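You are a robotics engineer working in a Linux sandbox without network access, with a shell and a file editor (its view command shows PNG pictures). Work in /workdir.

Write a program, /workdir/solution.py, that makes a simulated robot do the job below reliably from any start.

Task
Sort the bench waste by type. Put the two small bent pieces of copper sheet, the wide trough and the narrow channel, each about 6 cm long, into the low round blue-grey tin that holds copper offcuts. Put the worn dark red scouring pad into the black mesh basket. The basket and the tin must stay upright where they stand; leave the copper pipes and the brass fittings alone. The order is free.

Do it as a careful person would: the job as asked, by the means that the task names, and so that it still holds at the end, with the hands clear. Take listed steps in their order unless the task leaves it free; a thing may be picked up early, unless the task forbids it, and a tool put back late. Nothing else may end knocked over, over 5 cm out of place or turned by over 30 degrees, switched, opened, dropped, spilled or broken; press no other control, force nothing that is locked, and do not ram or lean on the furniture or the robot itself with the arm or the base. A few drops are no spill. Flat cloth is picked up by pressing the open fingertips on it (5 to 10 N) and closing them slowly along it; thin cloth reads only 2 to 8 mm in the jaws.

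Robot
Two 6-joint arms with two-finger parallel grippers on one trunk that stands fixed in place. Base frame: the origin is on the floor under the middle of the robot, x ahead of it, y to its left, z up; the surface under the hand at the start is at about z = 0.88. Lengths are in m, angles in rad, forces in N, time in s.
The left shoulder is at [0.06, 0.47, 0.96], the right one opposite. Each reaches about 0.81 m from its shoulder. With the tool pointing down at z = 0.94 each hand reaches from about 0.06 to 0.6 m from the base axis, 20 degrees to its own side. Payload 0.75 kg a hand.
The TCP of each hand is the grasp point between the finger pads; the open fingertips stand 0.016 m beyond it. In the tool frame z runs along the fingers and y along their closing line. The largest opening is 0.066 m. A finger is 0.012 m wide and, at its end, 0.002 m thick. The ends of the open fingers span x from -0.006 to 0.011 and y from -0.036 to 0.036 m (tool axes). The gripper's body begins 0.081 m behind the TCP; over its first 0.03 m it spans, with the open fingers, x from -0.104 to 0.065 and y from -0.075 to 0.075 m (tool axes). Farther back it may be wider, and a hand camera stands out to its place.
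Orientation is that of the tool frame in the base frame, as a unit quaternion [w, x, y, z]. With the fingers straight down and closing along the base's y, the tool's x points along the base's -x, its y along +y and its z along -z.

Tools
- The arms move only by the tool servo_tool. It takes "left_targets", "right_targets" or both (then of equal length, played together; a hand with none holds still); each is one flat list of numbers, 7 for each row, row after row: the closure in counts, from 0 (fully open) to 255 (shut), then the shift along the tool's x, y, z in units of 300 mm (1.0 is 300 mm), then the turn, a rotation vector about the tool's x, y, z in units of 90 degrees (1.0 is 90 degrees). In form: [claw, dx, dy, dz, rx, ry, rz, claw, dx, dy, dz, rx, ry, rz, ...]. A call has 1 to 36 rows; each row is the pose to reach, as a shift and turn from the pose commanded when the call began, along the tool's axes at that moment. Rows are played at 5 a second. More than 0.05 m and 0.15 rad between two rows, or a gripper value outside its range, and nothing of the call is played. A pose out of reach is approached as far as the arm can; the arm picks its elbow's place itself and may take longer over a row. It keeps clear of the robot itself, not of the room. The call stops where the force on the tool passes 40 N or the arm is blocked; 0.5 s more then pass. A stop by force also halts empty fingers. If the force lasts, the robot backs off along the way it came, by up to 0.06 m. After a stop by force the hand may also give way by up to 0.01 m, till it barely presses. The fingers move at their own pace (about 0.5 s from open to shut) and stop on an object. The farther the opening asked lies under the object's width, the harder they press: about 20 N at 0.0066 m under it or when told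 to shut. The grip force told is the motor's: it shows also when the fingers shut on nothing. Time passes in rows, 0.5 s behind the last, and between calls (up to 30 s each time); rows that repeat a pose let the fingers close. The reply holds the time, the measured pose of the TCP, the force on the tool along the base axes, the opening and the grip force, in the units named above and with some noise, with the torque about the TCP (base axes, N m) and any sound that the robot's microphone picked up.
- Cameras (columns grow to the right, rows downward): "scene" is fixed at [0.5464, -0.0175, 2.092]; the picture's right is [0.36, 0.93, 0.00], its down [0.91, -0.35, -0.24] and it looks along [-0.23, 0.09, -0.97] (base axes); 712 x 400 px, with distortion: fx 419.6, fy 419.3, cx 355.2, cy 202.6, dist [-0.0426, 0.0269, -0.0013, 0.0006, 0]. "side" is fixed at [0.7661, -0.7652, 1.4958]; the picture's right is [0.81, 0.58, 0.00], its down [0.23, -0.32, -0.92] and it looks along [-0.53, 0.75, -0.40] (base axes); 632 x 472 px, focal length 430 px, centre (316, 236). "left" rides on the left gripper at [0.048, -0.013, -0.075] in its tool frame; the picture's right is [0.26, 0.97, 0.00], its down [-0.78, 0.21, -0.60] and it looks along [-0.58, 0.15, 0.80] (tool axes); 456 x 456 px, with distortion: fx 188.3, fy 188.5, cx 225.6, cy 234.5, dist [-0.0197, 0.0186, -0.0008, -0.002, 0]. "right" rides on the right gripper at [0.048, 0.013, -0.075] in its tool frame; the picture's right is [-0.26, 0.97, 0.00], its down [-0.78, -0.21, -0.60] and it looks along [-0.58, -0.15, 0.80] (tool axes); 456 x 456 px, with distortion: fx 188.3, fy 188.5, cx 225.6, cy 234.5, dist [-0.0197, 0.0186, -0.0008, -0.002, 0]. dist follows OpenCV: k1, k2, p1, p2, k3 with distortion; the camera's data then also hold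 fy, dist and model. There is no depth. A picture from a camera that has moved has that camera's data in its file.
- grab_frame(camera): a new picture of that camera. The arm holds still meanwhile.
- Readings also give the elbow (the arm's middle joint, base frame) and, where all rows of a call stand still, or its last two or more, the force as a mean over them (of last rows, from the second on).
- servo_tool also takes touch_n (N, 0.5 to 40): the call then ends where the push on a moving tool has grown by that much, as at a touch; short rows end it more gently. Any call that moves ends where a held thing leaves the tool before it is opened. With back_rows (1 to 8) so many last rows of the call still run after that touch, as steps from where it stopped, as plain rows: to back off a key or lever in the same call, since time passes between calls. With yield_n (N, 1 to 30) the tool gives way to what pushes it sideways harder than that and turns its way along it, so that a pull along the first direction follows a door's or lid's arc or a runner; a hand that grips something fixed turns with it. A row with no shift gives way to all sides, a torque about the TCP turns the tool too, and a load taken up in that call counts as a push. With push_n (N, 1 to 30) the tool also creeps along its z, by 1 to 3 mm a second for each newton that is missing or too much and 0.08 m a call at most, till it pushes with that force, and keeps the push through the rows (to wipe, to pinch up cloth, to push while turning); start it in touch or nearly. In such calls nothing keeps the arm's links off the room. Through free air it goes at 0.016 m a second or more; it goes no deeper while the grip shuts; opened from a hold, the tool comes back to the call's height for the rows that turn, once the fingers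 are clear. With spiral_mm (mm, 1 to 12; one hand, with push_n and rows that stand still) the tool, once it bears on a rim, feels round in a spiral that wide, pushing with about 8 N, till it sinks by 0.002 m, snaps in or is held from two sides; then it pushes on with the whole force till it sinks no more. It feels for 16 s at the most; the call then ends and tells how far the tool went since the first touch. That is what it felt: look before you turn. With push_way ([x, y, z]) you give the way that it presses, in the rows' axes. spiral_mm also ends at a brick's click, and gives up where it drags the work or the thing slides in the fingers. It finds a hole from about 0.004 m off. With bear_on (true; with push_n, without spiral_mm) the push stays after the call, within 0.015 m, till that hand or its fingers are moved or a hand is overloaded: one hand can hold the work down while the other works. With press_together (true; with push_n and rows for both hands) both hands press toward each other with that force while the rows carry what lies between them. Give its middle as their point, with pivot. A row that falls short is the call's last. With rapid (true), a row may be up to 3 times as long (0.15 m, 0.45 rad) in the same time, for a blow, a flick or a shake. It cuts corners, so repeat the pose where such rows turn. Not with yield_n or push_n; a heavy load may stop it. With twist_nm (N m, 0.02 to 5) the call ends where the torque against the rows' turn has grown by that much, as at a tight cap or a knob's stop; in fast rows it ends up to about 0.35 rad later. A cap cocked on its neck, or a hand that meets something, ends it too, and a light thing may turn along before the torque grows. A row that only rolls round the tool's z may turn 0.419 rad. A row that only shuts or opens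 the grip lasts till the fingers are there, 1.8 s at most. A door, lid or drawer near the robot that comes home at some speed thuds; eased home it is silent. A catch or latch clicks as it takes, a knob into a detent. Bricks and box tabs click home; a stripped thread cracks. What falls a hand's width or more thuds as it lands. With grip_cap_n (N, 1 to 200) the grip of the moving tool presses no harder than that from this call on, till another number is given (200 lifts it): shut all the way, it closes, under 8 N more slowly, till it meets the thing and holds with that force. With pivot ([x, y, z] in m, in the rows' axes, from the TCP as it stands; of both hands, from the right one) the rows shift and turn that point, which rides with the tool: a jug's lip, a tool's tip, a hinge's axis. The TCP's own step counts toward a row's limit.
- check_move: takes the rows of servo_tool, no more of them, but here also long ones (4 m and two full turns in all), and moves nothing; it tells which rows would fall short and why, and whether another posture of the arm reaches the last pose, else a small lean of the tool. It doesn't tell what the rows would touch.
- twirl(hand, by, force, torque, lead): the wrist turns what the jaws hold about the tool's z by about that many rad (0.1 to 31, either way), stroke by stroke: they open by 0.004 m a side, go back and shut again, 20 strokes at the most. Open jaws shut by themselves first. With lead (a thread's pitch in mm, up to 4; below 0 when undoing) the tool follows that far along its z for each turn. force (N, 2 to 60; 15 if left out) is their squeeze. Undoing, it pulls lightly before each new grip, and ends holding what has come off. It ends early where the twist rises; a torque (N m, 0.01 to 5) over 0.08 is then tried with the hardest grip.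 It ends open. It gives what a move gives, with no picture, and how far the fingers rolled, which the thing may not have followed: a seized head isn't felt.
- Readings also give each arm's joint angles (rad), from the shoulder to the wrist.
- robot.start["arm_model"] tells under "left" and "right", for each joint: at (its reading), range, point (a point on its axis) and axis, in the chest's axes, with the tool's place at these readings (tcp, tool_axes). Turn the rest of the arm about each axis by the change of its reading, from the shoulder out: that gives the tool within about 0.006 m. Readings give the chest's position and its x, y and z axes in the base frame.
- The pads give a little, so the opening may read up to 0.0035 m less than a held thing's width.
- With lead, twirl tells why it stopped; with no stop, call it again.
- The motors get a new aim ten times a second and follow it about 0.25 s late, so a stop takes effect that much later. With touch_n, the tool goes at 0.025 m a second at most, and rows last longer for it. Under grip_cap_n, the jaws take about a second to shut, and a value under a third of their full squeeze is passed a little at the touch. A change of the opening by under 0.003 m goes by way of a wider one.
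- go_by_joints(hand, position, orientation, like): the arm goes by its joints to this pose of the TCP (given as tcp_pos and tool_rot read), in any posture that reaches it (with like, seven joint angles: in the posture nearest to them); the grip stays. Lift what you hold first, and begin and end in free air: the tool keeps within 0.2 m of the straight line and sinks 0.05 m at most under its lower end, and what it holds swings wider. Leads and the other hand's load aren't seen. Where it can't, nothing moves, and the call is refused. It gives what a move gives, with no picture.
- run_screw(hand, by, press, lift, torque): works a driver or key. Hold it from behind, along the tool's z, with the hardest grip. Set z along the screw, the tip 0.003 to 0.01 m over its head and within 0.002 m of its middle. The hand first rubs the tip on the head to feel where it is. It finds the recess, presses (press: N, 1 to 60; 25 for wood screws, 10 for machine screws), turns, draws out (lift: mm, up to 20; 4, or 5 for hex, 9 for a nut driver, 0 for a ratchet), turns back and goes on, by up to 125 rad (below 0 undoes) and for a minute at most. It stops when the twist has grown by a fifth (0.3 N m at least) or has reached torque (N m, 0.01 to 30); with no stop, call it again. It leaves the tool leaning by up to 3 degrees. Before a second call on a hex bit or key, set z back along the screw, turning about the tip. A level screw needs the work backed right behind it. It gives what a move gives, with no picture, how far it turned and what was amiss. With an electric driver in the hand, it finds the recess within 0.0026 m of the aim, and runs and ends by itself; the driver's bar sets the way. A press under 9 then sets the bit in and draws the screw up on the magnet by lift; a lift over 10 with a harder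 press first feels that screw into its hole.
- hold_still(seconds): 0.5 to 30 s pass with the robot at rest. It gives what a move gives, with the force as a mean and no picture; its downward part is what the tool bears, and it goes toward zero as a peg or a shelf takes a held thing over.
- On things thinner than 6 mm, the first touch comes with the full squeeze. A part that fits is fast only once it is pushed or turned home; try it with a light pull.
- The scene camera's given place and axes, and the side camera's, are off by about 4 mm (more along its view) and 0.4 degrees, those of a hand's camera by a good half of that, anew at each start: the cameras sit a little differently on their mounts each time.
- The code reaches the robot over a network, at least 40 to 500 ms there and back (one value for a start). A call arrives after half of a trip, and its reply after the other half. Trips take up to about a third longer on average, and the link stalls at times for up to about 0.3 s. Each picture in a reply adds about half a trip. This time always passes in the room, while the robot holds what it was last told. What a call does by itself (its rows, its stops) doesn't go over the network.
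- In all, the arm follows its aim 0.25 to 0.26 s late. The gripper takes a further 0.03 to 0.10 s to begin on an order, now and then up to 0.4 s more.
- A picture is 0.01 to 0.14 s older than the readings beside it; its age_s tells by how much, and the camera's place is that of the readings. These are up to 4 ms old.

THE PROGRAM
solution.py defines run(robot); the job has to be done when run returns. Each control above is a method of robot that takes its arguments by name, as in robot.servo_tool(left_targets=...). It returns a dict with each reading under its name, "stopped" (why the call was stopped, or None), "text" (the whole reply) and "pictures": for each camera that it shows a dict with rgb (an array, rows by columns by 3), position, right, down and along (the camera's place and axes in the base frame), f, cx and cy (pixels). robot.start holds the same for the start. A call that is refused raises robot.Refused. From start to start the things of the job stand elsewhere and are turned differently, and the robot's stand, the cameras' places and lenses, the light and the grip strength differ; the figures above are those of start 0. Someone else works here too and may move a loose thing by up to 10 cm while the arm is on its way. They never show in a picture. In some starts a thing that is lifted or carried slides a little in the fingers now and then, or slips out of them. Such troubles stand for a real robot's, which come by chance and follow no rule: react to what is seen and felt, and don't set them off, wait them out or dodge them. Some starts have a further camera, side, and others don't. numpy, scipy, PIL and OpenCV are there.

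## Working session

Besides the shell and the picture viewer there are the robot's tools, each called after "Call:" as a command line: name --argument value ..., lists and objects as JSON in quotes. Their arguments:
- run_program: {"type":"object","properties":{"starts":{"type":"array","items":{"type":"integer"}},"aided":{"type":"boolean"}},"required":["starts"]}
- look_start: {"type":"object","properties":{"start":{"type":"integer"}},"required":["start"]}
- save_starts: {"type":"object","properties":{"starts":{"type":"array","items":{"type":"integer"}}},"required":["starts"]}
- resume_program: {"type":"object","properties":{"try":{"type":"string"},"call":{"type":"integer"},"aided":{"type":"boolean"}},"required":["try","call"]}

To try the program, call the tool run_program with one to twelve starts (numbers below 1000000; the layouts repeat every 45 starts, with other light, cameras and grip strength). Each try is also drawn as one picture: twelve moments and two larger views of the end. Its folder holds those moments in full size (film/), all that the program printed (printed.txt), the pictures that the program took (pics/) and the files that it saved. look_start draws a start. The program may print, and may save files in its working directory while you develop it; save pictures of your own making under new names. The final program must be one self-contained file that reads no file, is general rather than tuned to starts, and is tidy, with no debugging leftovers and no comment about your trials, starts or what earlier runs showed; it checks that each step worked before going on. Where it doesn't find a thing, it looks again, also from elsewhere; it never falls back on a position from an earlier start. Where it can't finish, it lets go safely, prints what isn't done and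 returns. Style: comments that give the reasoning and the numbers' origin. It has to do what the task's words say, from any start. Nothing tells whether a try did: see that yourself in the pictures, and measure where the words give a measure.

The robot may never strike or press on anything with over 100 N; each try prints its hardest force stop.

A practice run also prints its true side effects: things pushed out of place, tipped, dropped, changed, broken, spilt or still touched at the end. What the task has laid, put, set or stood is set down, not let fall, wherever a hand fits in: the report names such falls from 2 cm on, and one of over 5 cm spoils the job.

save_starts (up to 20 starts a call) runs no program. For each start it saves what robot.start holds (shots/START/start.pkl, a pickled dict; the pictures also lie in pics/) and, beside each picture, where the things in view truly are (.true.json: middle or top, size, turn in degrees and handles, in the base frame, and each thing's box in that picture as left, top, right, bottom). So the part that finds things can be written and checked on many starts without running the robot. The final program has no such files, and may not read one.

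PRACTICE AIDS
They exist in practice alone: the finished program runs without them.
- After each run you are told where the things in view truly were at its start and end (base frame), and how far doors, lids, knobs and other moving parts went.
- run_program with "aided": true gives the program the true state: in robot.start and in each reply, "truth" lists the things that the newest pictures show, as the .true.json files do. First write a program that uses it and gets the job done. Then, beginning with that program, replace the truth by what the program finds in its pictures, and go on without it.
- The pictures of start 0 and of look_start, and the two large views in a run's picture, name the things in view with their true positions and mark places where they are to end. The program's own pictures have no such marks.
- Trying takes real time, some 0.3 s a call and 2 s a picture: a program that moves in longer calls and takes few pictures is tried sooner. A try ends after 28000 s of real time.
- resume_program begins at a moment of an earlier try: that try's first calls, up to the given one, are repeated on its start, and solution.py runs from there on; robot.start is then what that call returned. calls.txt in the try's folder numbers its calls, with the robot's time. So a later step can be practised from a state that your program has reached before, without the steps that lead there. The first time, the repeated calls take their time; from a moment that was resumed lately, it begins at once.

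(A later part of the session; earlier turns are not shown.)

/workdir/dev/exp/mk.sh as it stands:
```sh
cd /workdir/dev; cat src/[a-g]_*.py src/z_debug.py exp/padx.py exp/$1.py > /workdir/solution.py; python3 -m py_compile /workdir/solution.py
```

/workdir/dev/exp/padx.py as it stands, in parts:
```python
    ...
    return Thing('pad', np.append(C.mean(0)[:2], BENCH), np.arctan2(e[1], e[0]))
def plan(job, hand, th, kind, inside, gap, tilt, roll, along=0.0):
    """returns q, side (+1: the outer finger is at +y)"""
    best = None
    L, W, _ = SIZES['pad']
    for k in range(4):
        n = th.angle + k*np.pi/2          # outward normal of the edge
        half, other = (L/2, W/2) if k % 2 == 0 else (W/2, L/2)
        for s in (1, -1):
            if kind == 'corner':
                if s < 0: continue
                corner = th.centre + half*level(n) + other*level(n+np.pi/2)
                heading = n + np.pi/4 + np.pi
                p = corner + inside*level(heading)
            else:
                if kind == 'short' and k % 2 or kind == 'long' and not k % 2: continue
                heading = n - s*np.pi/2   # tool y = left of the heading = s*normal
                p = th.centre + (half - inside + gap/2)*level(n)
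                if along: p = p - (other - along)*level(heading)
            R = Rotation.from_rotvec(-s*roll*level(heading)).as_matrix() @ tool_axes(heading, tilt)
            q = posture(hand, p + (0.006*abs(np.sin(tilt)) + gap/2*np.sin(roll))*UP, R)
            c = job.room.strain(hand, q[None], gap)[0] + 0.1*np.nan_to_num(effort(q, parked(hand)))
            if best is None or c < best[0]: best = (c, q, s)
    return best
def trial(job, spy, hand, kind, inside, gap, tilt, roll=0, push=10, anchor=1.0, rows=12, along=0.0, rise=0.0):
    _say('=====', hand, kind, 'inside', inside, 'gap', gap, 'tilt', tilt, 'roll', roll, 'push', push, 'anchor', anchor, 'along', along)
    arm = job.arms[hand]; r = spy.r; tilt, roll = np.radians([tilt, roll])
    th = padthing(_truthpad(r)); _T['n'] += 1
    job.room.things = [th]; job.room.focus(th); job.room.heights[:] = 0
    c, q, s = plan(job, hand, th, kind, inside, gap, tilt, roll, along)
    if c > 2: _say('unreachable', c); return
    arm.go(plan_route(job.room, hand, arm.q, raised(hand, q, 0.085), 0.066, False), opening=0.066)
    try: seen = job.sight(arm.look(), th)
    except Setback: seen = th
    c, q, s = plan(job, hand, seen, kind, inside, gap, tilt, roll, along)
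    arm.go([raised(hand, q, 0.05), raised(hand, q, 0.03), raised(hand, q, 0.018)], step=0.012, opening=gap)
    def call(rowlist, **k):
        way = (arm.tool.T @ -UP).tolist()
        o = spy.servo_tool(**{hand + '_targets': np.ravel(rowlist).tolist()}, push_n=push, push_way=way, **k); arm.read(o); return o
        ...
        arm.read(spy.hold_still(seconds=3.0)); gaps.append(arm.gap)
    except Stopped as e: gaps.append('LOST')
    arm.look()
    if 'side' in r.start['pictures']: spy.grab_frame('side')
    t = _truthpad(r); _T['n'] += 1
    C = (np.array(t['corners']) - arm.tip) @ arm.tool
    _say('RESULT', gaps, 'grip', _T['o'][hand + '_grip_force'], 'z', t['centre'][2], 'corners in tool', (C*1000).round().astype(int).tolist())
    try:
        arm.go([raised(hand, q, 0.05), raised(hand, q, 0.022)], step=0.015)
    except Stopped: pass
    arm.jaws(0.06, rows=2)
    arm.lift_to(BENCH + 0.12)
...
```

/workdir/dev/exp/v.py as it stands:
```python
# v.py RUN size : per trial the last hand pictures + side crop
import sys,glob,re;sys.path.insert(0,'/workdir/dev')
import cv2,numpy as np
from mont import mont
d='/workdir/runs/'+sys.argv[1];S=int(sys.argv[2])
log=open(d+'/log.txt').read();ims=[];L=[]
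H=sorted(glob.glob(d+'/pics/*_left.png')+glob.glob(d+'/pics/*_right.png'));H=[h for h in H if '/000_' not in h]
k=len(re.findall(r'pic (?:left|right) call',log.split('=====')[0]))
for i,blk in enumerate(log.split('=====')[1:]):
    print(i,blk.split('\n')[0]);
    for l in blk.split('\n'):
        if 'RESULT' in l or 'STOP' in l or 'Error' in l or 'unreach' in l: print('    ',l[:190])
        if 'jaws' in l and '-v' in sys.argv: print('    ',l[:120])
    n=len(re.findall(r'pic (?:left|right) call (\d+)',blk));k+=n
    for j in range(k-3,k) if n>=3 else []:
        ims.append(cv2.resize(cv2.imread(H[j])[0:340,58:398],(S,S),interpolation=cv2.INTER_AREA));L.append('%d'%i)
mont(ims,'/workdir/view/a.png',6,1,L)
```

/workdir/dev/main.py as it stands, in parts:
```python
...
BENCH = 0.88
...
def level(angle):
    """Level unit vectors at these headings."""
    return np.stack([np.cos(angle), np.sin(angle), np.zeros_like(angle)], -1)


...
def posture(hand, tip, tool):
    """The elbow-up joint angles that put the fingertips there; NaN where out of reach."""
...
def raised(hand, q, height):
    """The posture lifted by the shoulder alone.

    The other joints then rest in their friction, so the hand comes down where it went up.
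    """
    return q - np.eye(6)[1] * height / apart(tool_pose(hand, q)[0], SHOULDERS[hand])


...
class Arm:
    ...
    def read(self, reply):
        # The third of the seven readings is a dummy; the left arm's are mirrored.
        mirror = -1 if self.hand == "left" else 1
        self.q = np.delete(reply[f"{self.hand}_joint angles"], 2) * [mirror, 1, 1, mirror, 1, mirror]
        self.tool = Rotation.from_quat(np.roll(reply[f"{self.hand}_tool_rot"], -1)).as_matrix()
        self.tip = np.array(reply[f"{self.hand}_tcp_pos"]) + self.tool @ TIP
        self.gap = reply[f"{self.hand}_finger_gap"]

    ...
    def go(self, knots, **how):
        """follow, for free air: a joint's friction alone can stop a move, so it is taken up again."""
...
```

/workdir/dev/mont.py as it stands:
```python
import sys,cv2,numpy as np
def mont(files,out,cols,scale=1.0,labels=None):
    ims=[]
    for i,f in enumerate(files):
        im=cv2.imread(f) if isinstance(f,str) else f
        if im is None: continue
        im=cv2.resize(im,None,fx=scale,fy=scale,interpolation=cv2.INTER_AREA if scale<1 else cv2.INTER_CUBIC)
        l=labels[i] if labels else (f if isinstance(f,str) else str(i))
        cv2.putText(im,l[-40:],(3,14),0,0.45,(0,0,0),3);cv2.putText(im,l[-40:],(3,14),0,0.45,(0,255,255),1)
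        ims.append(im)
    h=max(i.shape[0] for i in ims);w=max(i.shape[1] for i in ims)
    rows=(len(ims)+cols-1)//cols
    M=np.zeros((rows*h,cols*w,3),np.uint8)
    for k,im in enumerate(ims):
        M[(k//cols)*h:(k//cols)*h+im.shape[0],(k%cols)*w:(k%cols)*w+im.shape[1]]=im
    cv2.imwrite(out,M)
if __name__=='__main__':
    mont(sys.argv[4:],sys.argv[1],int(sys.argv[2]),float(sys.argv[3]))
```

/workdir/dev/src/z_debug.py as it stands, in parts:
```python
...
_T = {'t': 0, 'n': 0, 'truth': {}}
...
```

```bash
cd /workdir/dev; python3 exp/v.py 020_start34 250 -v
```

```text
0  left long inside 0.057 gap 0.066 tilt 45 roll 0 push 8 anchor 0 along 0.04
      24.0 l jaws [ 0.37  -0.049  0.893] F [ 1.  0. 11.] g 0.0662 0.1
      27.9 l jaws [ 0.374 -0.049  0.895] F [ 0.  2. 12.] g 0.0072 10.8
      35.3 RESULT [0.0072, 0.0024, 0.0028, 0.0028] grip 24.0 z 0.997 corners in tool [[4, 30, 58], [64, 47, -14], [44, -13, -43], [-17, -28, 29]]
      39.9 l jaws [ 0.361 -0.042  0.903] F [-7. 11.  1.] g 0.0605 0.0
1  left long inside 0.057 gap 0.066 tilt 45 roll 0 push 4 anchor 0 along 0.025
      48.5 l jaws [ 0.364 -0.02   0.894] F [-1. -0.  9.] g 0.0656 0.4
      58.0 l jaws [ 0.366 -0.021  0.896] F [-1. -1. 10.] g 0.0076 10.2
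      65.5 RESULT [0.0076, 0.0049, 0.0048, 0.0048] grip 4.0 z 1.002 corners in tool [[0, 30, 79], [61, 40, 4], [33, -15, -25], [-27, -25, 49]]
      70.1 l jaws [ 0.357 -0.011  0.903] F [1. 0. 6.] g 0.06 0.1
2  left long inside 0.057 gap 0.066 tilt 45 roll 5 push 8 anchor 0 along 0.025
      72.0 unreachable 2.1535742436986824
3  left long inside 0.045 gap 0.066 tilt 45 roll 0 push 8 anchor 0 along 0.025
      79.0 l jaws [ 0.367 -0.01   0.894] F [ 2.  2. 11.] g 0.0659 0.1
      82.7 l jaws [ 0.374 -0.008  0.895] F [-1.  6. 11.] g 0.0076 13.1
      90.3 RESULT [0.0076, 0.0008, 0.0008, 0.0008] grip 24.5 z 0.989 corners in tool [[5, 14, 87], [69, 28, 14], [33, -16, -25], [-30, -29, 47]]
      95.2 l jaws [ 0.355 -0.002  0.904] F [-1.  4.  4.] g 0.06 0.0
4  left long inside 0.057 gap 0.066 tilt 45 roll 0 push 8 anchor 0 along 0.015
      96.8 unreachable 6.556563442743858
5  left long inside 0.057 gap 0.066 tilt 45 roll 0 push 12 anchor 0 along 0.025
      96.8 unreachable 5.836520495013161
6  left long inside 0.069 gap 0.066 tilt 45 roll 0 push 8 anchor 0 along 0.025
      96.8 unreachable 8.878704038511163
```

View /workdir/view/a.png

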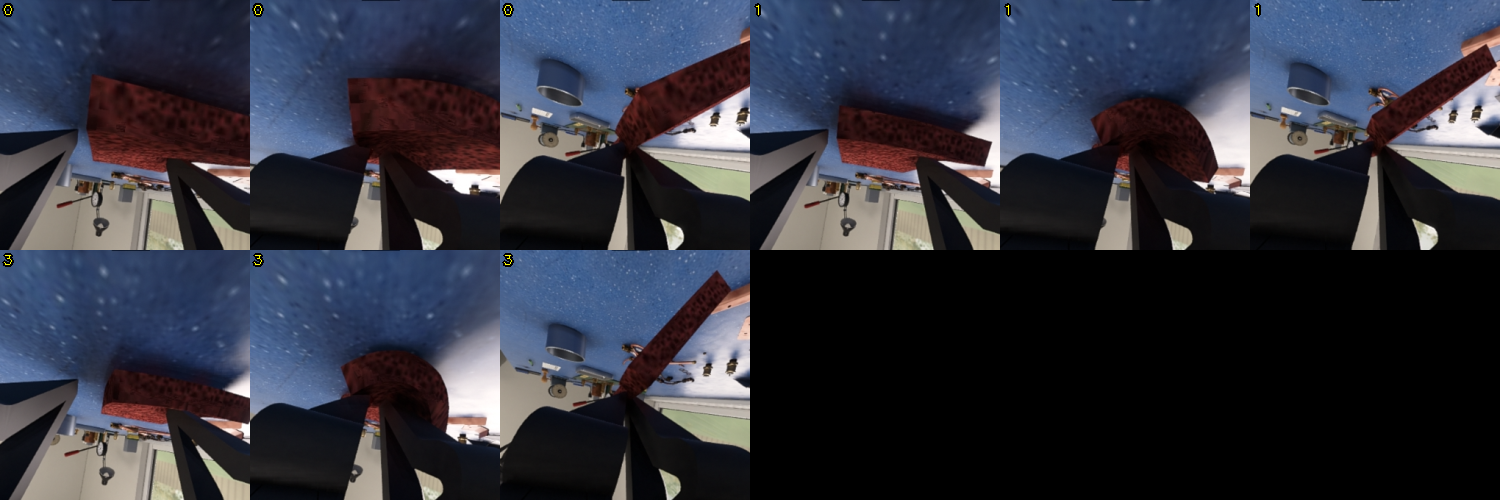

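```bash
cd /workdir/dev; python3 - <<'E'
s=open('exp/padx.py').read()
s=s.replace("""        arm.go([raised(hand, q, 0.05), raised(hand, q, 0.022)], step=0.015)
""","""        home = _T.setdefault('home', th.centre); d = (home - np.array(t['centre']))*[1, 1, 0]
        tip = arm.tip + d; hang = max(arm.tip[2] - np.array(t['corners'])[:, 2].min(), 0.02)
        qs = [posture(hand, np.append(tip[:2], BENCH + h), arm.tool) for h in (0.12, hang + 0.01, max(0.02, hang - 0.015))]
        if np.isnan(qs).any(): qs = [raised(hand, q, 0.05), raised(hand, q, 0.022)]
        arm.go(qs, step=0.015)
""").replace("if c > 2:","if c > 4:")
open('exp/padx.py','w').write(s)
E
cat > exp/t3.py <<'E'
_c = dict(hand='left', kind='long', gap=0.066, inside=0.057, anchor=1)
TRIALS = [dict(_c, tilt=45, push=10, along=0.04),
   dict(_c, tilt=45, push=18, along=0.04),
   dict(_c, tilt=32, push=10, along=0.04),
   dict(_c, tilt=32, push=18, along=0.03, roll=5),
   dict(_c, tilt=45, push=14, along=0.025, roll=5),
   dict(_c, tilt=32, push=14, along=0.052, roll=0),
   dict(_c, tilt=45, push=5, along=0.04, roll=5),
   dict(_c, tilt=45, push=14, along=0.04, roll=-5),
  ]
E
sh exp/mk.sh t3
```

```text
(no output)
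```

Call:
run_program --starts '[12]' --aided true

```text
start 12: the program ran to its end; ended at 259 s after 140 calls; force stops 0; side effects: none; picture: runs/021_start12/film.png
truly, at the start (base frame, m): copper trough middle [0.582, -0.071, 0.884], turned -82.0 degrees; scrap tin middle [0.364, -0.281, 0.903], turned 113.0 degrees; copper channel middle [0.513, -0.135, 0.884], turned 169.0 degrees; scouring pad middle [0.332, -0.097, 0.886]; waste paper basket middle [0.404, 0.268, 1.025], turned -84.0 degrees; wire brush middle [0.31, 0.57, 0.9], turned -88.0 degrees; pipe offcut middle [0.348, -0.288, 0.887], turned 113.0 degrees; pipe offcut middle [0.363, -0.281, 0.887], turned 113.0 degrees; pipe offcut middle [0.379, -0.274, 0.887], turned 113.0 degrees; copper boiler plate middle [0.549, 0.51, 0.883], turned -90.0 degrees; steel parts tray middle [0.59, -0.61, 0.891], turned 0.0 degrees; steel cab side middle [0.547, 0.68, 0.881], turned -90.0 degrees; pressure gauge middle [0.602, -0.267, 0.89], turned -89.0 degrees; bent copper pipe middle [0.61, -0.333, 0.887], turned -90.0 degrees; pen middle [0.35, -0.83, 0.885], turned -85.0 degrees; timer dial middle [0.671, 0.536, 0.918], turned to 0.0 degrees (shut 0.0, open 120.0)
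truly, at the end (base frame, m): copper trough middle [0.582, -0.071, 0.884], turned -82.0 degrees; scrap tin middle [0.364, -0.281, 0.903], turned 113.0 degrees; copper channel middle [0.513, -0.135, 0.884], turned 169.0 degrees; scouring pad middle [0.325, -0.099, 0.886]; waste paper basket middle [0.404, 0.268, 1.025], turned -84.0 degrees; pipe offcut middle [0.379, -0.274, 0.887], turned 113.0 degrees; pipe offcut middle [0.348, -0.288, 0.887], turned 113.0 degrees; pressure gauge middle [0.602, -0.267, 0.89], turned -89.0 degrees; thick copper pipe middle [0.594, -0.245, 0.887], turned -90.0 degrees; thin copper pipe middle [0.62, -0.251, 0.882], turned -90.0 degrees; bent copper pipe middle [0.61, -0.333, 0.887], turned -90.0 degrees; valve adjuster middle [0.706, -0.12, 0.909], turned to 0.0 degrees (shut -180.0, open 180.0); safety valve middle [0.706, -0.12, 0.894], turned -90.0 degrees; valve adjuster middle [0.708, -0.17, 0.909], turned to -0.0 degrees (shut -180.0, open 180.0); tread plate middle [0.701, -0.007, 0.883], turned -90.0 degrees; safety valve middle [0.708, -0.17, 0.894], turned -90.0 degrees
truly, parts that move: timer dial turns from 0 (shut) to 120 (open) degrees: 0 at the start, 0 to 0 on the way, 0 at the end; vice jaw slides from 0 (shut) to 80 (open) mm: 0 at the start, 0 to 0 on the way, 0 at the end; valve adjuster turns from -180 (shut) to 180 (open) degrees: 0 at the start, 0 to 0 on the way, 0 at the end; valve adjuster turns from -180 (shut) to 180 (open) degrees: -0 at the start, -0 to -0 on the way, -0 at the end; valve adjuster turns from -180 (shut) to 180 (open) degrees: 0 at the start, 0 to 0 on the way, 0 at the end
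```

```bash
cd /workdir/dev; python3 exp/v.py 021_start12 250 -v
```

```text
0  left long inside 0.057 gap 0.066 tilt 45 roll 0 push 10 anchor 1 along 0.04
      23.2 l jaws [ 0.348 -0.082  0.89 ] F [-2.  1. 11.] g 0.066 0.0
      32.1 l jaws [ 0.331 -0.101  0.889] F [-4. 12. 12.] g 0.0076 16.3
      39.6 RESULT [0.0076, 0.0076, 0.0076, 0.0076] grip 16.6 z 1.013 corners in tool [[-49, 5, 20], [26, 1, -38], [39, -47, -13], [-5, -38, 53]]
      44.9 l jaws [ 0.344 -0.077  0.894] F [1. 4. 6.] g 0.06 0.1
1  left long inside 0.057 gap 0.066 tilt 45 roll 0 push 18 anchor 1 along 0.04
      54.3 l jaws [ 0.337 -0.073  0.888] F [-2.  0. 19.] g 0.0659 0.0
      63.0 l jaws [ 0.325 -0.098  0.89 ] F [-5. 16. 23.] g 0.0072 15.6
      70.5 RESULT [0.0072, 0.0069, 0.0069, 0.0069] grip 15.1 z 0.992 corners in tool [[-46, 10, 27], [12, -8, -52], [47, -24, -25], [-1, -36, 56]]
      75.8 l jaws [ 0.338 -0.082  0.893] F [ 0. -2.  5.] g 0.0598 0.0
2  left long inside 0.057 gap 0.066 tilt 32 roll 0 push 10 anchor 1 along 0.04
      85.3 l jaws [ 0.335 -0.065  0.887] F [ 1. -4. 13.] g 0.0661 0.0
      94.0 l jaws [ 0.323 -0.089  0.888] F [-2.  4. 14.] g 0.0075 16.9
     101.7 RESULT [0.0075, 0.0069, 0.0069, 0.0069] grip 17.2 z 1.012 corners in tool [[-53, 17, 29], [19, -4, -36], [39, -29, -6], [-28, -44, 53]]
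     107.8 l jaws [ 0.328 -0.078  0.899] F [-1.  2. -0.] g 0.0598 0.1
3  left long inside 0.057 gap 0.066 tilt 32 roll 5 push 18 anchor 1 along 0.03
     117.0 l jaws [ 0.324 -0.071  0.888] F [-5.  2. 22.] g 0.066 1.2
     125.7 l jaws [ 0.317 -0.099  0.888] F [-5. 18. 23.] g 0.0064 17.5
     133.3 RESULT [0.0064, 0.0069, 0.0069, 0.0069] grip 17.0 z 0.994 corners in tool [[-63, 5, 38], [13, -6, -25], [33, -27, -3], [-20, -44, 66]]
     139.2 l jaws [ 0.324 -0.068  0.893] F [-2.  4. -1.] g 0.0596 0.1
4  left long inside 0.057 gap 0.066 tilt 45 roll 5 push 14 anchor 1 along 0.025
     148.4 l jaws [ 0.325 -0.066  0.89 ] F [-5.  4. 16.] g 0.0657 0.4
     157.1 l jaws [ 0.313 -0.089  0.889] F [-2. 10. 20.] g 0.0064 16.4
     164.7 RESULT [0.0064, 0.0041, 0.0041, 0.0041] grip 32.9 z 1.004 corners in tool [[-47, 14, 57], [4, -10, -25], [29, -25, -9], [-11, -43, 75]]
     171.0 l jaws [ 0.323 -0.067  0.896] F [-2.  4.  0.] g 0.0597 0.1
5  left long inside 0.057 gap 0.066 tilt 32 roll 0 push 14 anchor 1 along 0.052
     181.7 l jaws [ 0.35  -0.096  0.887] F [-1. -1. 15.] g 0.0658 0.1
     185.6 l jaws [ 0.336 -0.117  0.888] F [-6. 12. 21.] g 0.0067 19.4
     193.3 RESULT [0.0067, 0.0066, 0.0066, 0.0066] grip 18.6 z 1.0 corners in tool [[-34, 14, 5], [40, 5, -49], [46, -51, -10], [-8, -37, 37]]
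     200.0 l jaws [ 0.352 -0.088  0.896] F [-0.  3. -0.] g 0.0601 0.0
6  left long inside 0.057 gap 0.066 tilt 45 roll 5 push 5 anchor 1 along 0.04
     208.9 l jaws [ 0.346 -0.081  0.89 ] F [-2. -1.  8.] g 0.0657 0.0
     217.5 l jaws [ 0.333 -0.103  0.89 ] F [-3. 10.  9.] g 0.0074 17.0
     225.0 RESULT [0.0074, 0.0077, 0.0077, 0.0077] grip 16.0 z 1.026 corners in tool [[-38, 12, 22], [31, 0, -44], [40, -46, -16], [-10, -45, 43]]
     230.7 l jaws [ 0.338 -0.087  0.896] F [-1. -1.  3.] g 0.0593 0.1
7  left long inside 0.057 gap 0.066 tilt 45 roll -5 push 14 anchor 1 along 0.04
     240.4 l jaws [ 0.339 -0.087  0.892] F [-1. -5. 16.] g 0.0658 0.0
     244.2 l jaws [ 0.326 -0.107  0.89 ] F [-5. 19. 18.] g 0.0074 20.2
     251.7 RESULT [0.0074, 0.0073, 0.0067, 0.0067] grip 19.6 z 0.997 corners in tool [[-50, -2, 21], [26, 6, -36], [35, -51, -17], [3, -31, 57]]
     257.2 l jaws [ 0.342 -0.08   0.894] F [1. 2. 5.] g 0.0604 0.1
```

View /workdir/view/a.png

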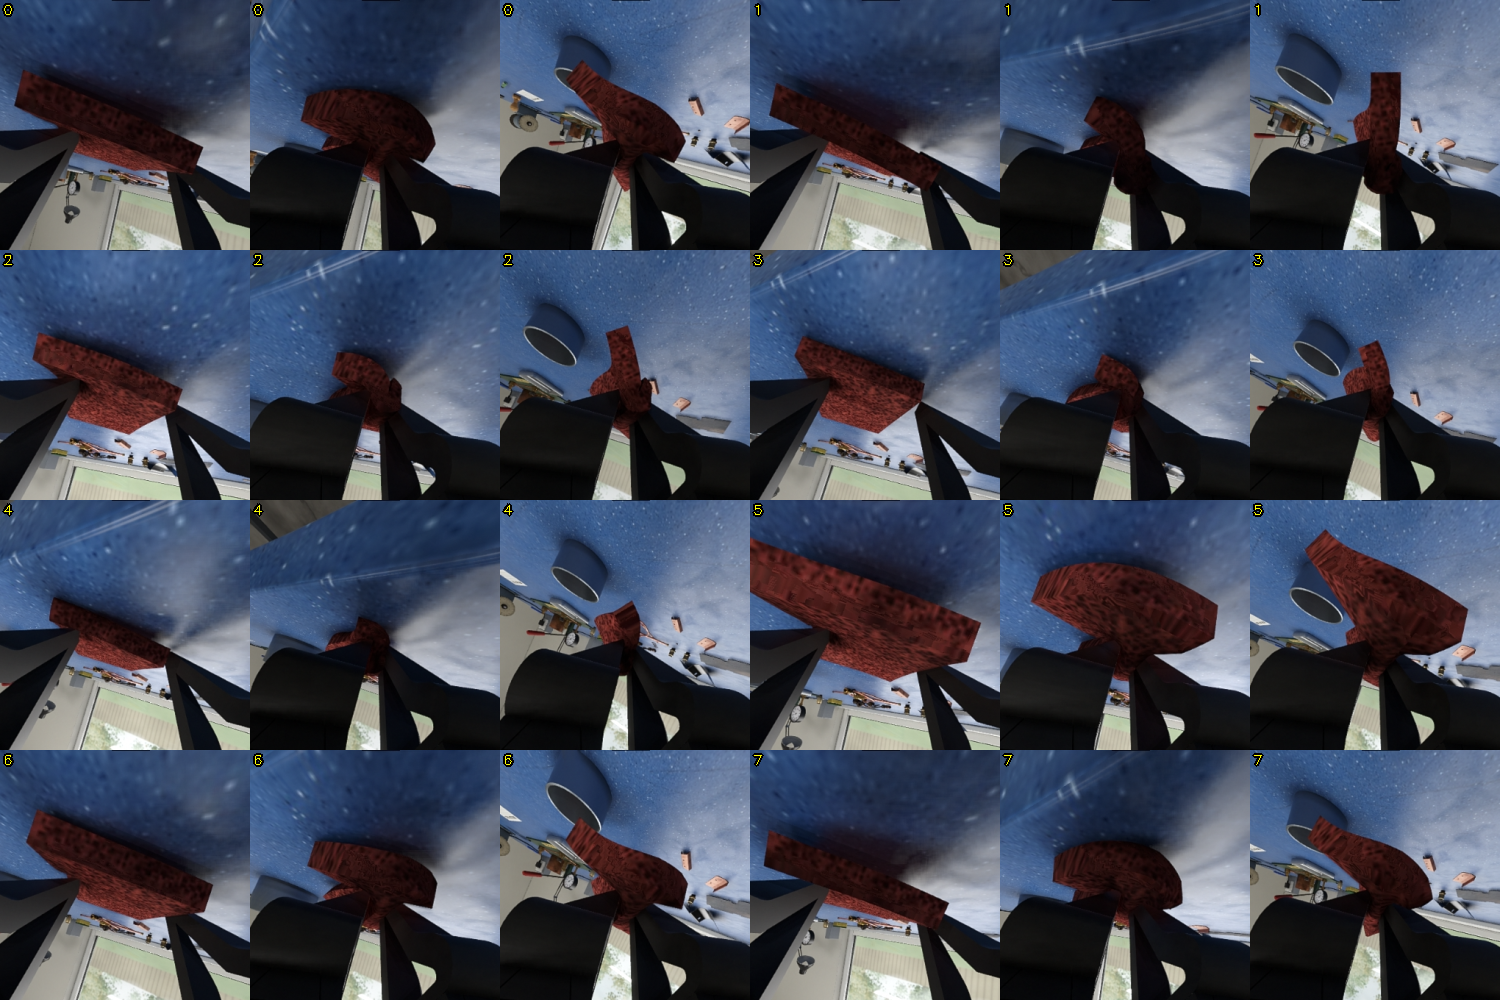

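```bash
cd /workdir/dev; python3 - <<'E'
s=open('exp/padx.py').read()
s=s.replace("along=0.0):\n    \"\"\"returns","along=0.0, skew=0):\n    \"\"\"returns")
s=s.replace("""                if along: p = p - (other - along)*level(heading)
""","""                if along: p = p - (other - along)*level(heading)
                outer = p + gap/2*level(n); heading = heading + s*np.radians(skew); p = outer - s*gap/2*level(heading + np.pi/2)
""").replace("rise=0.0):","skew=0):").replace("tilt, roll, along)","tilt, roll, along, skew)").replace("'along', along)","'along', along, 'skew', skew)")
open('exp/padx.py','w').write(s)
E
cat > exp/t4.py <<'E'
_c = dict(hand='left', kind='short', gap=0.066, inside=0.057, anchor=1, tilt=40, push=7)
TRIALS = [dict(_c, along=0.036),
   dict(_c, along=0.025),
   dict(_c, along=0.018),
   dict(_c, along=0.025, inside=0.046),
   dict(_c, along=0.045, skew=20),
   dict(_c, along=0.02, skew=-20),
   dict(_c, along=0.03, inside=0.07),
   dict(_c, along=0.03, tilt=20),
   dict(_c, along=0.03, tilt=50, push=4),
  ]
E
sh exp/mk.sh t4
```

```text
(no output)
```

Call:
run_program --starts '[5]' --aided true

```text
start 5: the program ran to its end; ended at 254 s after 139 calls; force stops 0; side effects: bin was pushed out of place; picture: runs/022_start5/film.png
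truly, at the start (base frame, m): copper trough middle [0.584, -0.094, 0.884], turned 175.0 degrees; scrap tin middle [0.365, -0.333, 0.903], turned 24.0 degrees; copper channel middle [0.52, -0.12, 0.884], turned -90.0 degrees; scouring pad middle [0.31, -0.044, 0.886]; waste paper basket middle [0.378, 0.243, 1.025], turned -169.0 degrees; wire brush middle [0.31, 0.57, 0.9], turned -88.0 degrees; pipe offcut middle [0.372, -0.348, 0.887], turned 24.0 degrees; pipe offcut middle [0.365, -0.332, 0.887], turned 24.0 degrees; pipe offcut middle [0.358, -0.317, 0.887], turned 24.0 degrees; copper boiler plate middle [0.549, 0.51, 0.883], turned -90.0 degrees; union nut on the bent pipe middle [0.575, -0.314, 0.885], turned -90.0 degrees; steel parts tray middle [0.59, -0.61, 0.891], turned 0.0 degrees; steel cab side middle [0.547, 0.68, 0.881], turned -90.0 degrees; pressure gauge middle [0.602, -0.267, 0.89], turned -89.0 degrees; bent copper pipe middle [0.61, -0.333, 0.887], turned -90.0 degrees; timer dial middle [0.671, 0.536, 0.918], turned to 0.0 degrees (shut 0.0, open 120.0)
truly, at the end (base frame, m): copper trough middle [0.584, -0.094, 0.884], turned 175.0 degrees; scrap tin middle [0.365, -0.333, 0.903], turned 24.0 degrees; copper channel middle [0.52, -0.12, 0.884], turned -90.0 degrees; scouring pad middle [0.325, -0.055, 0.886]; waste paper basket middle [0.437, 0.305, 1.025], turned -179.0 degrees; pipe offcut middle [0.358, -0.317, 0.887], turned 24.0 degrees; pipe offcut middle [0.365, -0.332, 0.887], turned 24.0 degrees; pipe offcut middle [0.372, -0.348, 0.887], turned 24.0 degrees; pressure gauge middle [0.602, -0.267, 0.89], turned -89.0 degrees; thick copper pipe middle [0.594, -0.245, 0.887], turned -90.0 degrees; thin copper pipe middle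 [0.62, -0.251, 0.882], turned -90.0 degrees; union nut on the bent pipe middle [0.575, -0.314, 0.885], turned -90.0 degrees; tread plate middle [0.701, -0.007, 0.883], turned -90.0 degrees; valve adjuster middle [0.706, -0.12, 0.909], turned to 0.0 degrees (shut -180.0, open 180.0); safety valve middle [0.706, -0.12, 0.894], turned -90.0 degrees; bent copper pipe middle [0.61, -0.333, 0.887], turned -90.0 degrees
truly, parts that move: timer dial turns from 0 (shut) to 120 (open) degrees: 0 at the start, 0 to 0 on the way, 0 at the end; vice jaw slides from 0 (shut) to 80 (open) mm: 0 at the start, 0 to 0 on the way, 0 at the end; valve adjuster turns from -180 (shut) to 180 (open) degrees: 0 at the start, 0 to 0 on the way, 0 at the end; valve adjuster turns from -180 (shut) to 180 (open) degrees: 0 at the start, 0 to 0 on the way, 0 at the end; valve adjuster turns from -180 (shut) to 180 (open) degrees: -0 at the start, -0 to -0 on the way, -0 at the end
```

```bash
cd /workdir/dev; python3 exp/v.py 022_start5 250
```

```text
0  left short inside 0.057 gap 0.066 tilt 40 roll 0 push 7 anchor 1 along 0.036 skew 0
      37.6 RESULT [0.0, 0.0, 0.0, 0.0] grip 25.6 z 0.886 corners in tool [[94, 75, 84], [134, 71, 29], [142, -26, 42], [101, -21, 97]]
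1  left short inside 0.057 gap 0.066 tilt 40 roll 0 push 7 anchor 1 along 0.025 skew 0
      56.8 STOP call 30 stopped in row 5 (left hand): the held thing left the tool; the commanded pose is now the measured one
      56.8 RESULT [0.0, 'LOST'] grip 25.7 z 0.886 corners in tool [[-8, 56, 38], [41, 57, -10], [46, -42, -5], [-3, -42, 42]]
2  left short inside 0.057 gap 0.066 tilt 40 roll 0 push 7 anchor 1 along 0.018 skew 0
      88.0 RESULT [0.0063, 0.0065, 0.0065, 0.0065] grip 15.6 z 1.009 corners in tool [[-36, 6, 32], [-29, 26, 28], [49, -15, -4], [22, -44, 47]]
3  left short inside 0.046 gap 0.066 tilt 40 roll 0 push 7 anchor 1 along 0.025 skew 0
     118.0 RESULT [0.0067, 0.0067, 0.0067, 0.0067] grip 20.2 z 1.007 corners in tool [[-38, 12, 4], [17, 2, -35], [61, -30, 4], [25, -21, 59]]
4  left short inside 0.057 gap 0.066 tilt 40 roll 0 push 7 anchor 1 along 0.045 skew 20
     149.8 RESULT [0.0023, 0.001, 0.001, 0.001] grip 0.7 z 0.965 corners in tool [[74, 57, 27], [125, 22, -1], [60, -43, -37], [12, -9, -4]]
5  left short inside 0.057 gap 0.066 tilt 40 roll 0 push 7 anchor 1 along 0.02 skew -20
     174.1 RESULT [0.0, 0.0, 0.0, 0.0] grip 27.5 z 1.041 corners in tool [[-79, 4, 4], [-6, 33, -55], [25, 11, -27], [-33, -24, 46]]
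6  left short inside 0.07 gap 0.066 tilt 40 roll 0 push 7 anchor 1 along 0.03 skew 0
     206.9 STOP call 114 stopped in row 5 (left hand): the held thing left the tool; the commanded pose is now the measured one
     206.9 RESULT [0.0, 'LOST'] grip 26.5 z 0.886 corners in tool [[38, 39, 16], [38, -58, 2], [-14, -64, 45], [-15, 33, 59]]
7  left short inside 0.057 gap 0.066 tilt 20 roll 0 push 7 anchor 1 along 0.03 skew 0
     246.0 RESULT [0.0073, 0.0072, 0.0072, 0.0072] grip 12.9 z 1.008 corners in tool [[-1, -39, 55], [-46, 4, 6], [-39, 24, -2], [50, -15, 21]]
8  left short inside 0.057 gap 0.066 tilt 50 roll 0 push 4 anchor 1 along 0.03 skew 0
     253.4 unreachable 21.680326218416972
```

View /workdir/view/a.png

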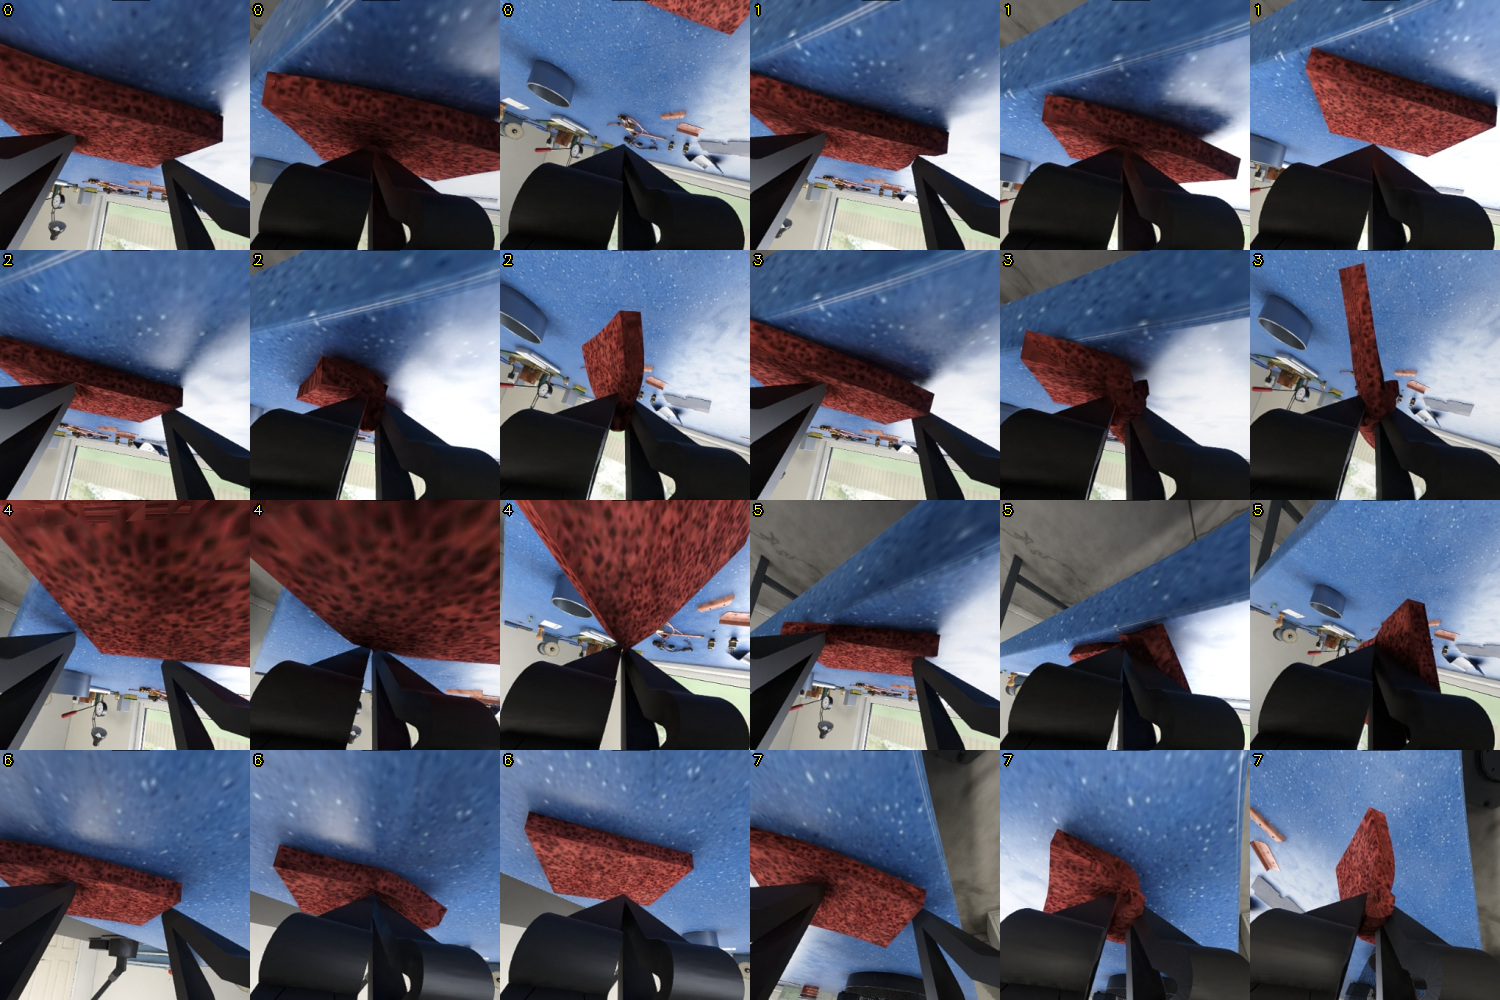

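```bash
cd /workdir/runs/022_start5; grep -n -e '=====' -e 'basket \[' -e ' go ' log.txt | sed 's/trough.*pad/pad/; s/dq \[[^]]*\]//' | awk '/=====/{print;next} /basket/{match($0,/basket \[[^]]*\]/);b=substr($0,RSTART,RLENGTH); if(b!=o){print;o=b};next} {if($2+0>195)print}' | cut -c1-170
```

```text
4:  5.8   pic scene call 3 pad [0.31, -0.044, 0.886] basket [0.378, 0.243, 1.025]
5:  5.8   find_basket [[0.39  0.245 0.88 ], 0.869] 
9:  5.8 ===== left short inside 0.057 gap 0.066 tilt 40 roll 0 push 7 anchor 1 along 0.036 skew 0
12: 20.4   pic left call 8 pad [0.31, -0.044, 0.886] basket [0.378, 0.243, 1.025]
26: 42.1 ===== left short inside 0.057 gap 0.066 tilt 40 roll 0 push 7 anchor 1 along 0.025 skew 0
43: 65.3 ===== left short inside 0.057 gap 0.066 tilt 40 roll 0 push 7 anchor 1 along 0.018 skew 0
60: 99.8 ===== left short inside 0.046 gap 0.066 tilt 40 roll 0 push 7 anchor 1 along 0.025 skew 0
77:125.6 ===== left short inside 0.057 gap 0.066 tilt 40 roll 0 push 7 anchor 1 along 0.045 skew 20
94:155.6 ===== left short inside 0.057 gap 0.066 tilt 40 roll 0 push 7 anchor 1 along 0.02 skew -20
111:181.6 ===== left short inside 0.07 gap 0.066 tilt 40 roll 0 push 7 anchor 1 along 0.03 skew 0
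117:200.4   pic left call 111 pad [0.344, -0.018, 0.888] basket [0.437, 0.303, 1.025]
119:205.1   pic left call 113 pad [0.338, -0.01, 0.89] basket [0.437, 0.305, 1.025]
128:215.4 ===== left short inside 0.057 gap 0.066 tilt 20 roll 0 push 7 anchor 1 along 0.03 skew 0
145:253.4 ===== left short inside 0.057 gap 0.066 tilt 50 roll 0 push 4 anchor 1 along 0.03 skew 0
```

View /workdir/runs/022_start5/film.png

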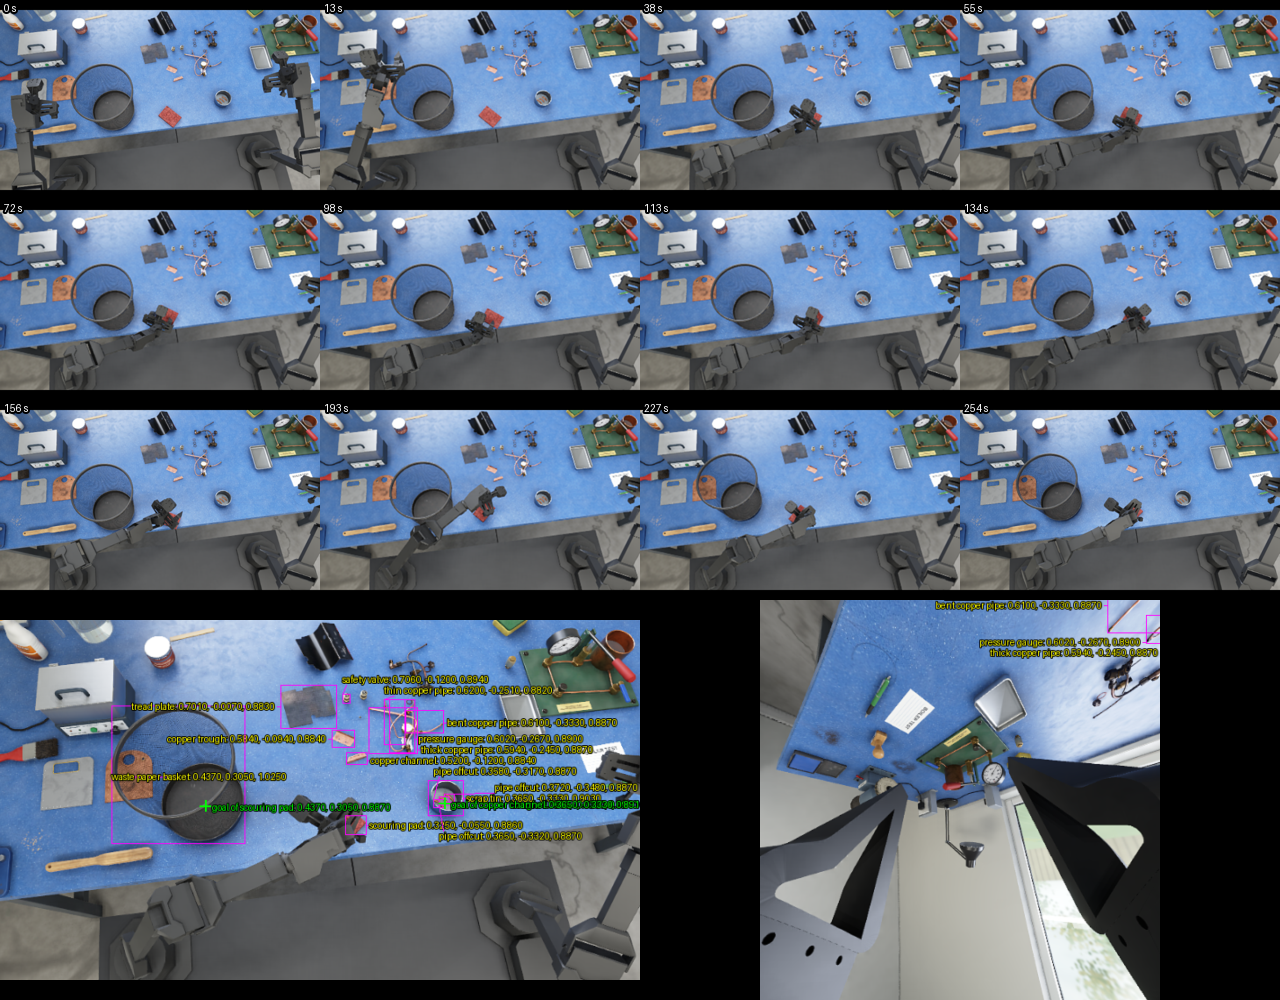

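```bash
cd /workdir/runs/022_start5; sed -n 104,120p log.txt | sed 's/trough.*pad/pad/' | cut -c1-260; sed -n 118,135p calls.txt | cut -c1-200
```

```text
170.4 l go [ 0.269 -0.039  1.022] err [ 1.  1. -2.] dq [  4.   0.   1. -16.  -1.  21.] F [  3. -15.  -1.] g 0.0 
174.1   pic left call 99 pad [0.28, -0.039, 1.041] basket [0.378, 0.243, 1.025]
174.1   pic side call 100 pad [0.28, -0.039, 1.041] basket [0.378, 0.243, 1.025]
174.1 RESULT [0.0, 0.0, 0.0, 0.0] grip 27.5 z 1.041 corners in tool [[-79, 4, 4], [-6, 33, -55], [25, 11, -27], [-33, -24, 46]]
177.9 l go [ 0.298 -0.044  0.898] err [-2. -0. -2.] dq [ -1.   2.   2.  15.  -4. -18.] F [ 1. -2.  5.] g 0.0 
179.6 l jaws [ 0.298 -0.044  0.897] F [-0. -1.  6.] g 0.06 0.0
181.6 l go [ 0.298 -0.044  1.   ] err [ 1.  2. -2.] dq [  0.  -2.   3. -19.   5.  14.] F [  6. -12.  -4.] g 0.0602 
181.6 ===== left short inside 0.07 gap 0.066 tilt 40 roll 0 push 7 anchor 1 along 0.03 skew 0
187.3 l go [ 0.329 -0.018  0.961] err [-2. -2. -6.] dq [ -5.  -2.  25.  -3. -15.  -9.] F [-3. 14. -1.] g 0.0661 
187.3   pic left call 107 pad [0.344, -0.018, 0.886] basket [0.378, 0.243, 1.025]
187.3   pads [pad(0.3450 -0.0180 a135 s0.89)] 
197.8 l go [ 0.365 -0.026  0.91 ] err [ 4. -1.  8.] dq [  3. -19.   6.   6. -14.  -1.] F [ 1. -3.  8.] g 0.0661 
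200.4 l jaws [ 0.364 -0.027  0.897] F [-9.  9.  6.] g 0.066 0.0
200.4   pic left call 111 pad [0.344, -0.018, 0.888] basket [0.437, 0.303, 1.025]
205.1 l jaws [ 0.349 -0.01   0.895] F [ 6. -7. 10.] g 0.0 25.6
205.1   pic left call 113 pad [0.338, -0.01, 0.89] basket [0.437, 0.305, 1.025]
206.9 STOP call 114 stopped in row 5 (left hand): the held thing left the tool; the commanded pose is now the measured one
118 211.7 s servo_tool
119 213.4 s servo_tool
120 215.4 s servo_tool
121 215.6 s grab_frame
122 221.2 s servo_tool
123 224.7 s servo_tool
124 224.9 s grab_frame
125 227.1 s servo_tool
126 230.0 s servo_tool
127 230.2 s grab_frame
128 238.6 s servo_tool
129 238.8 s grab_frame
130 240.6 s servo_tool
131 242.3 s servo_tool
132 246.0 s hold_still
133 246.2 s grab_frame
134 246.5 s grab_frame
135 246.8 s grab_frame
```

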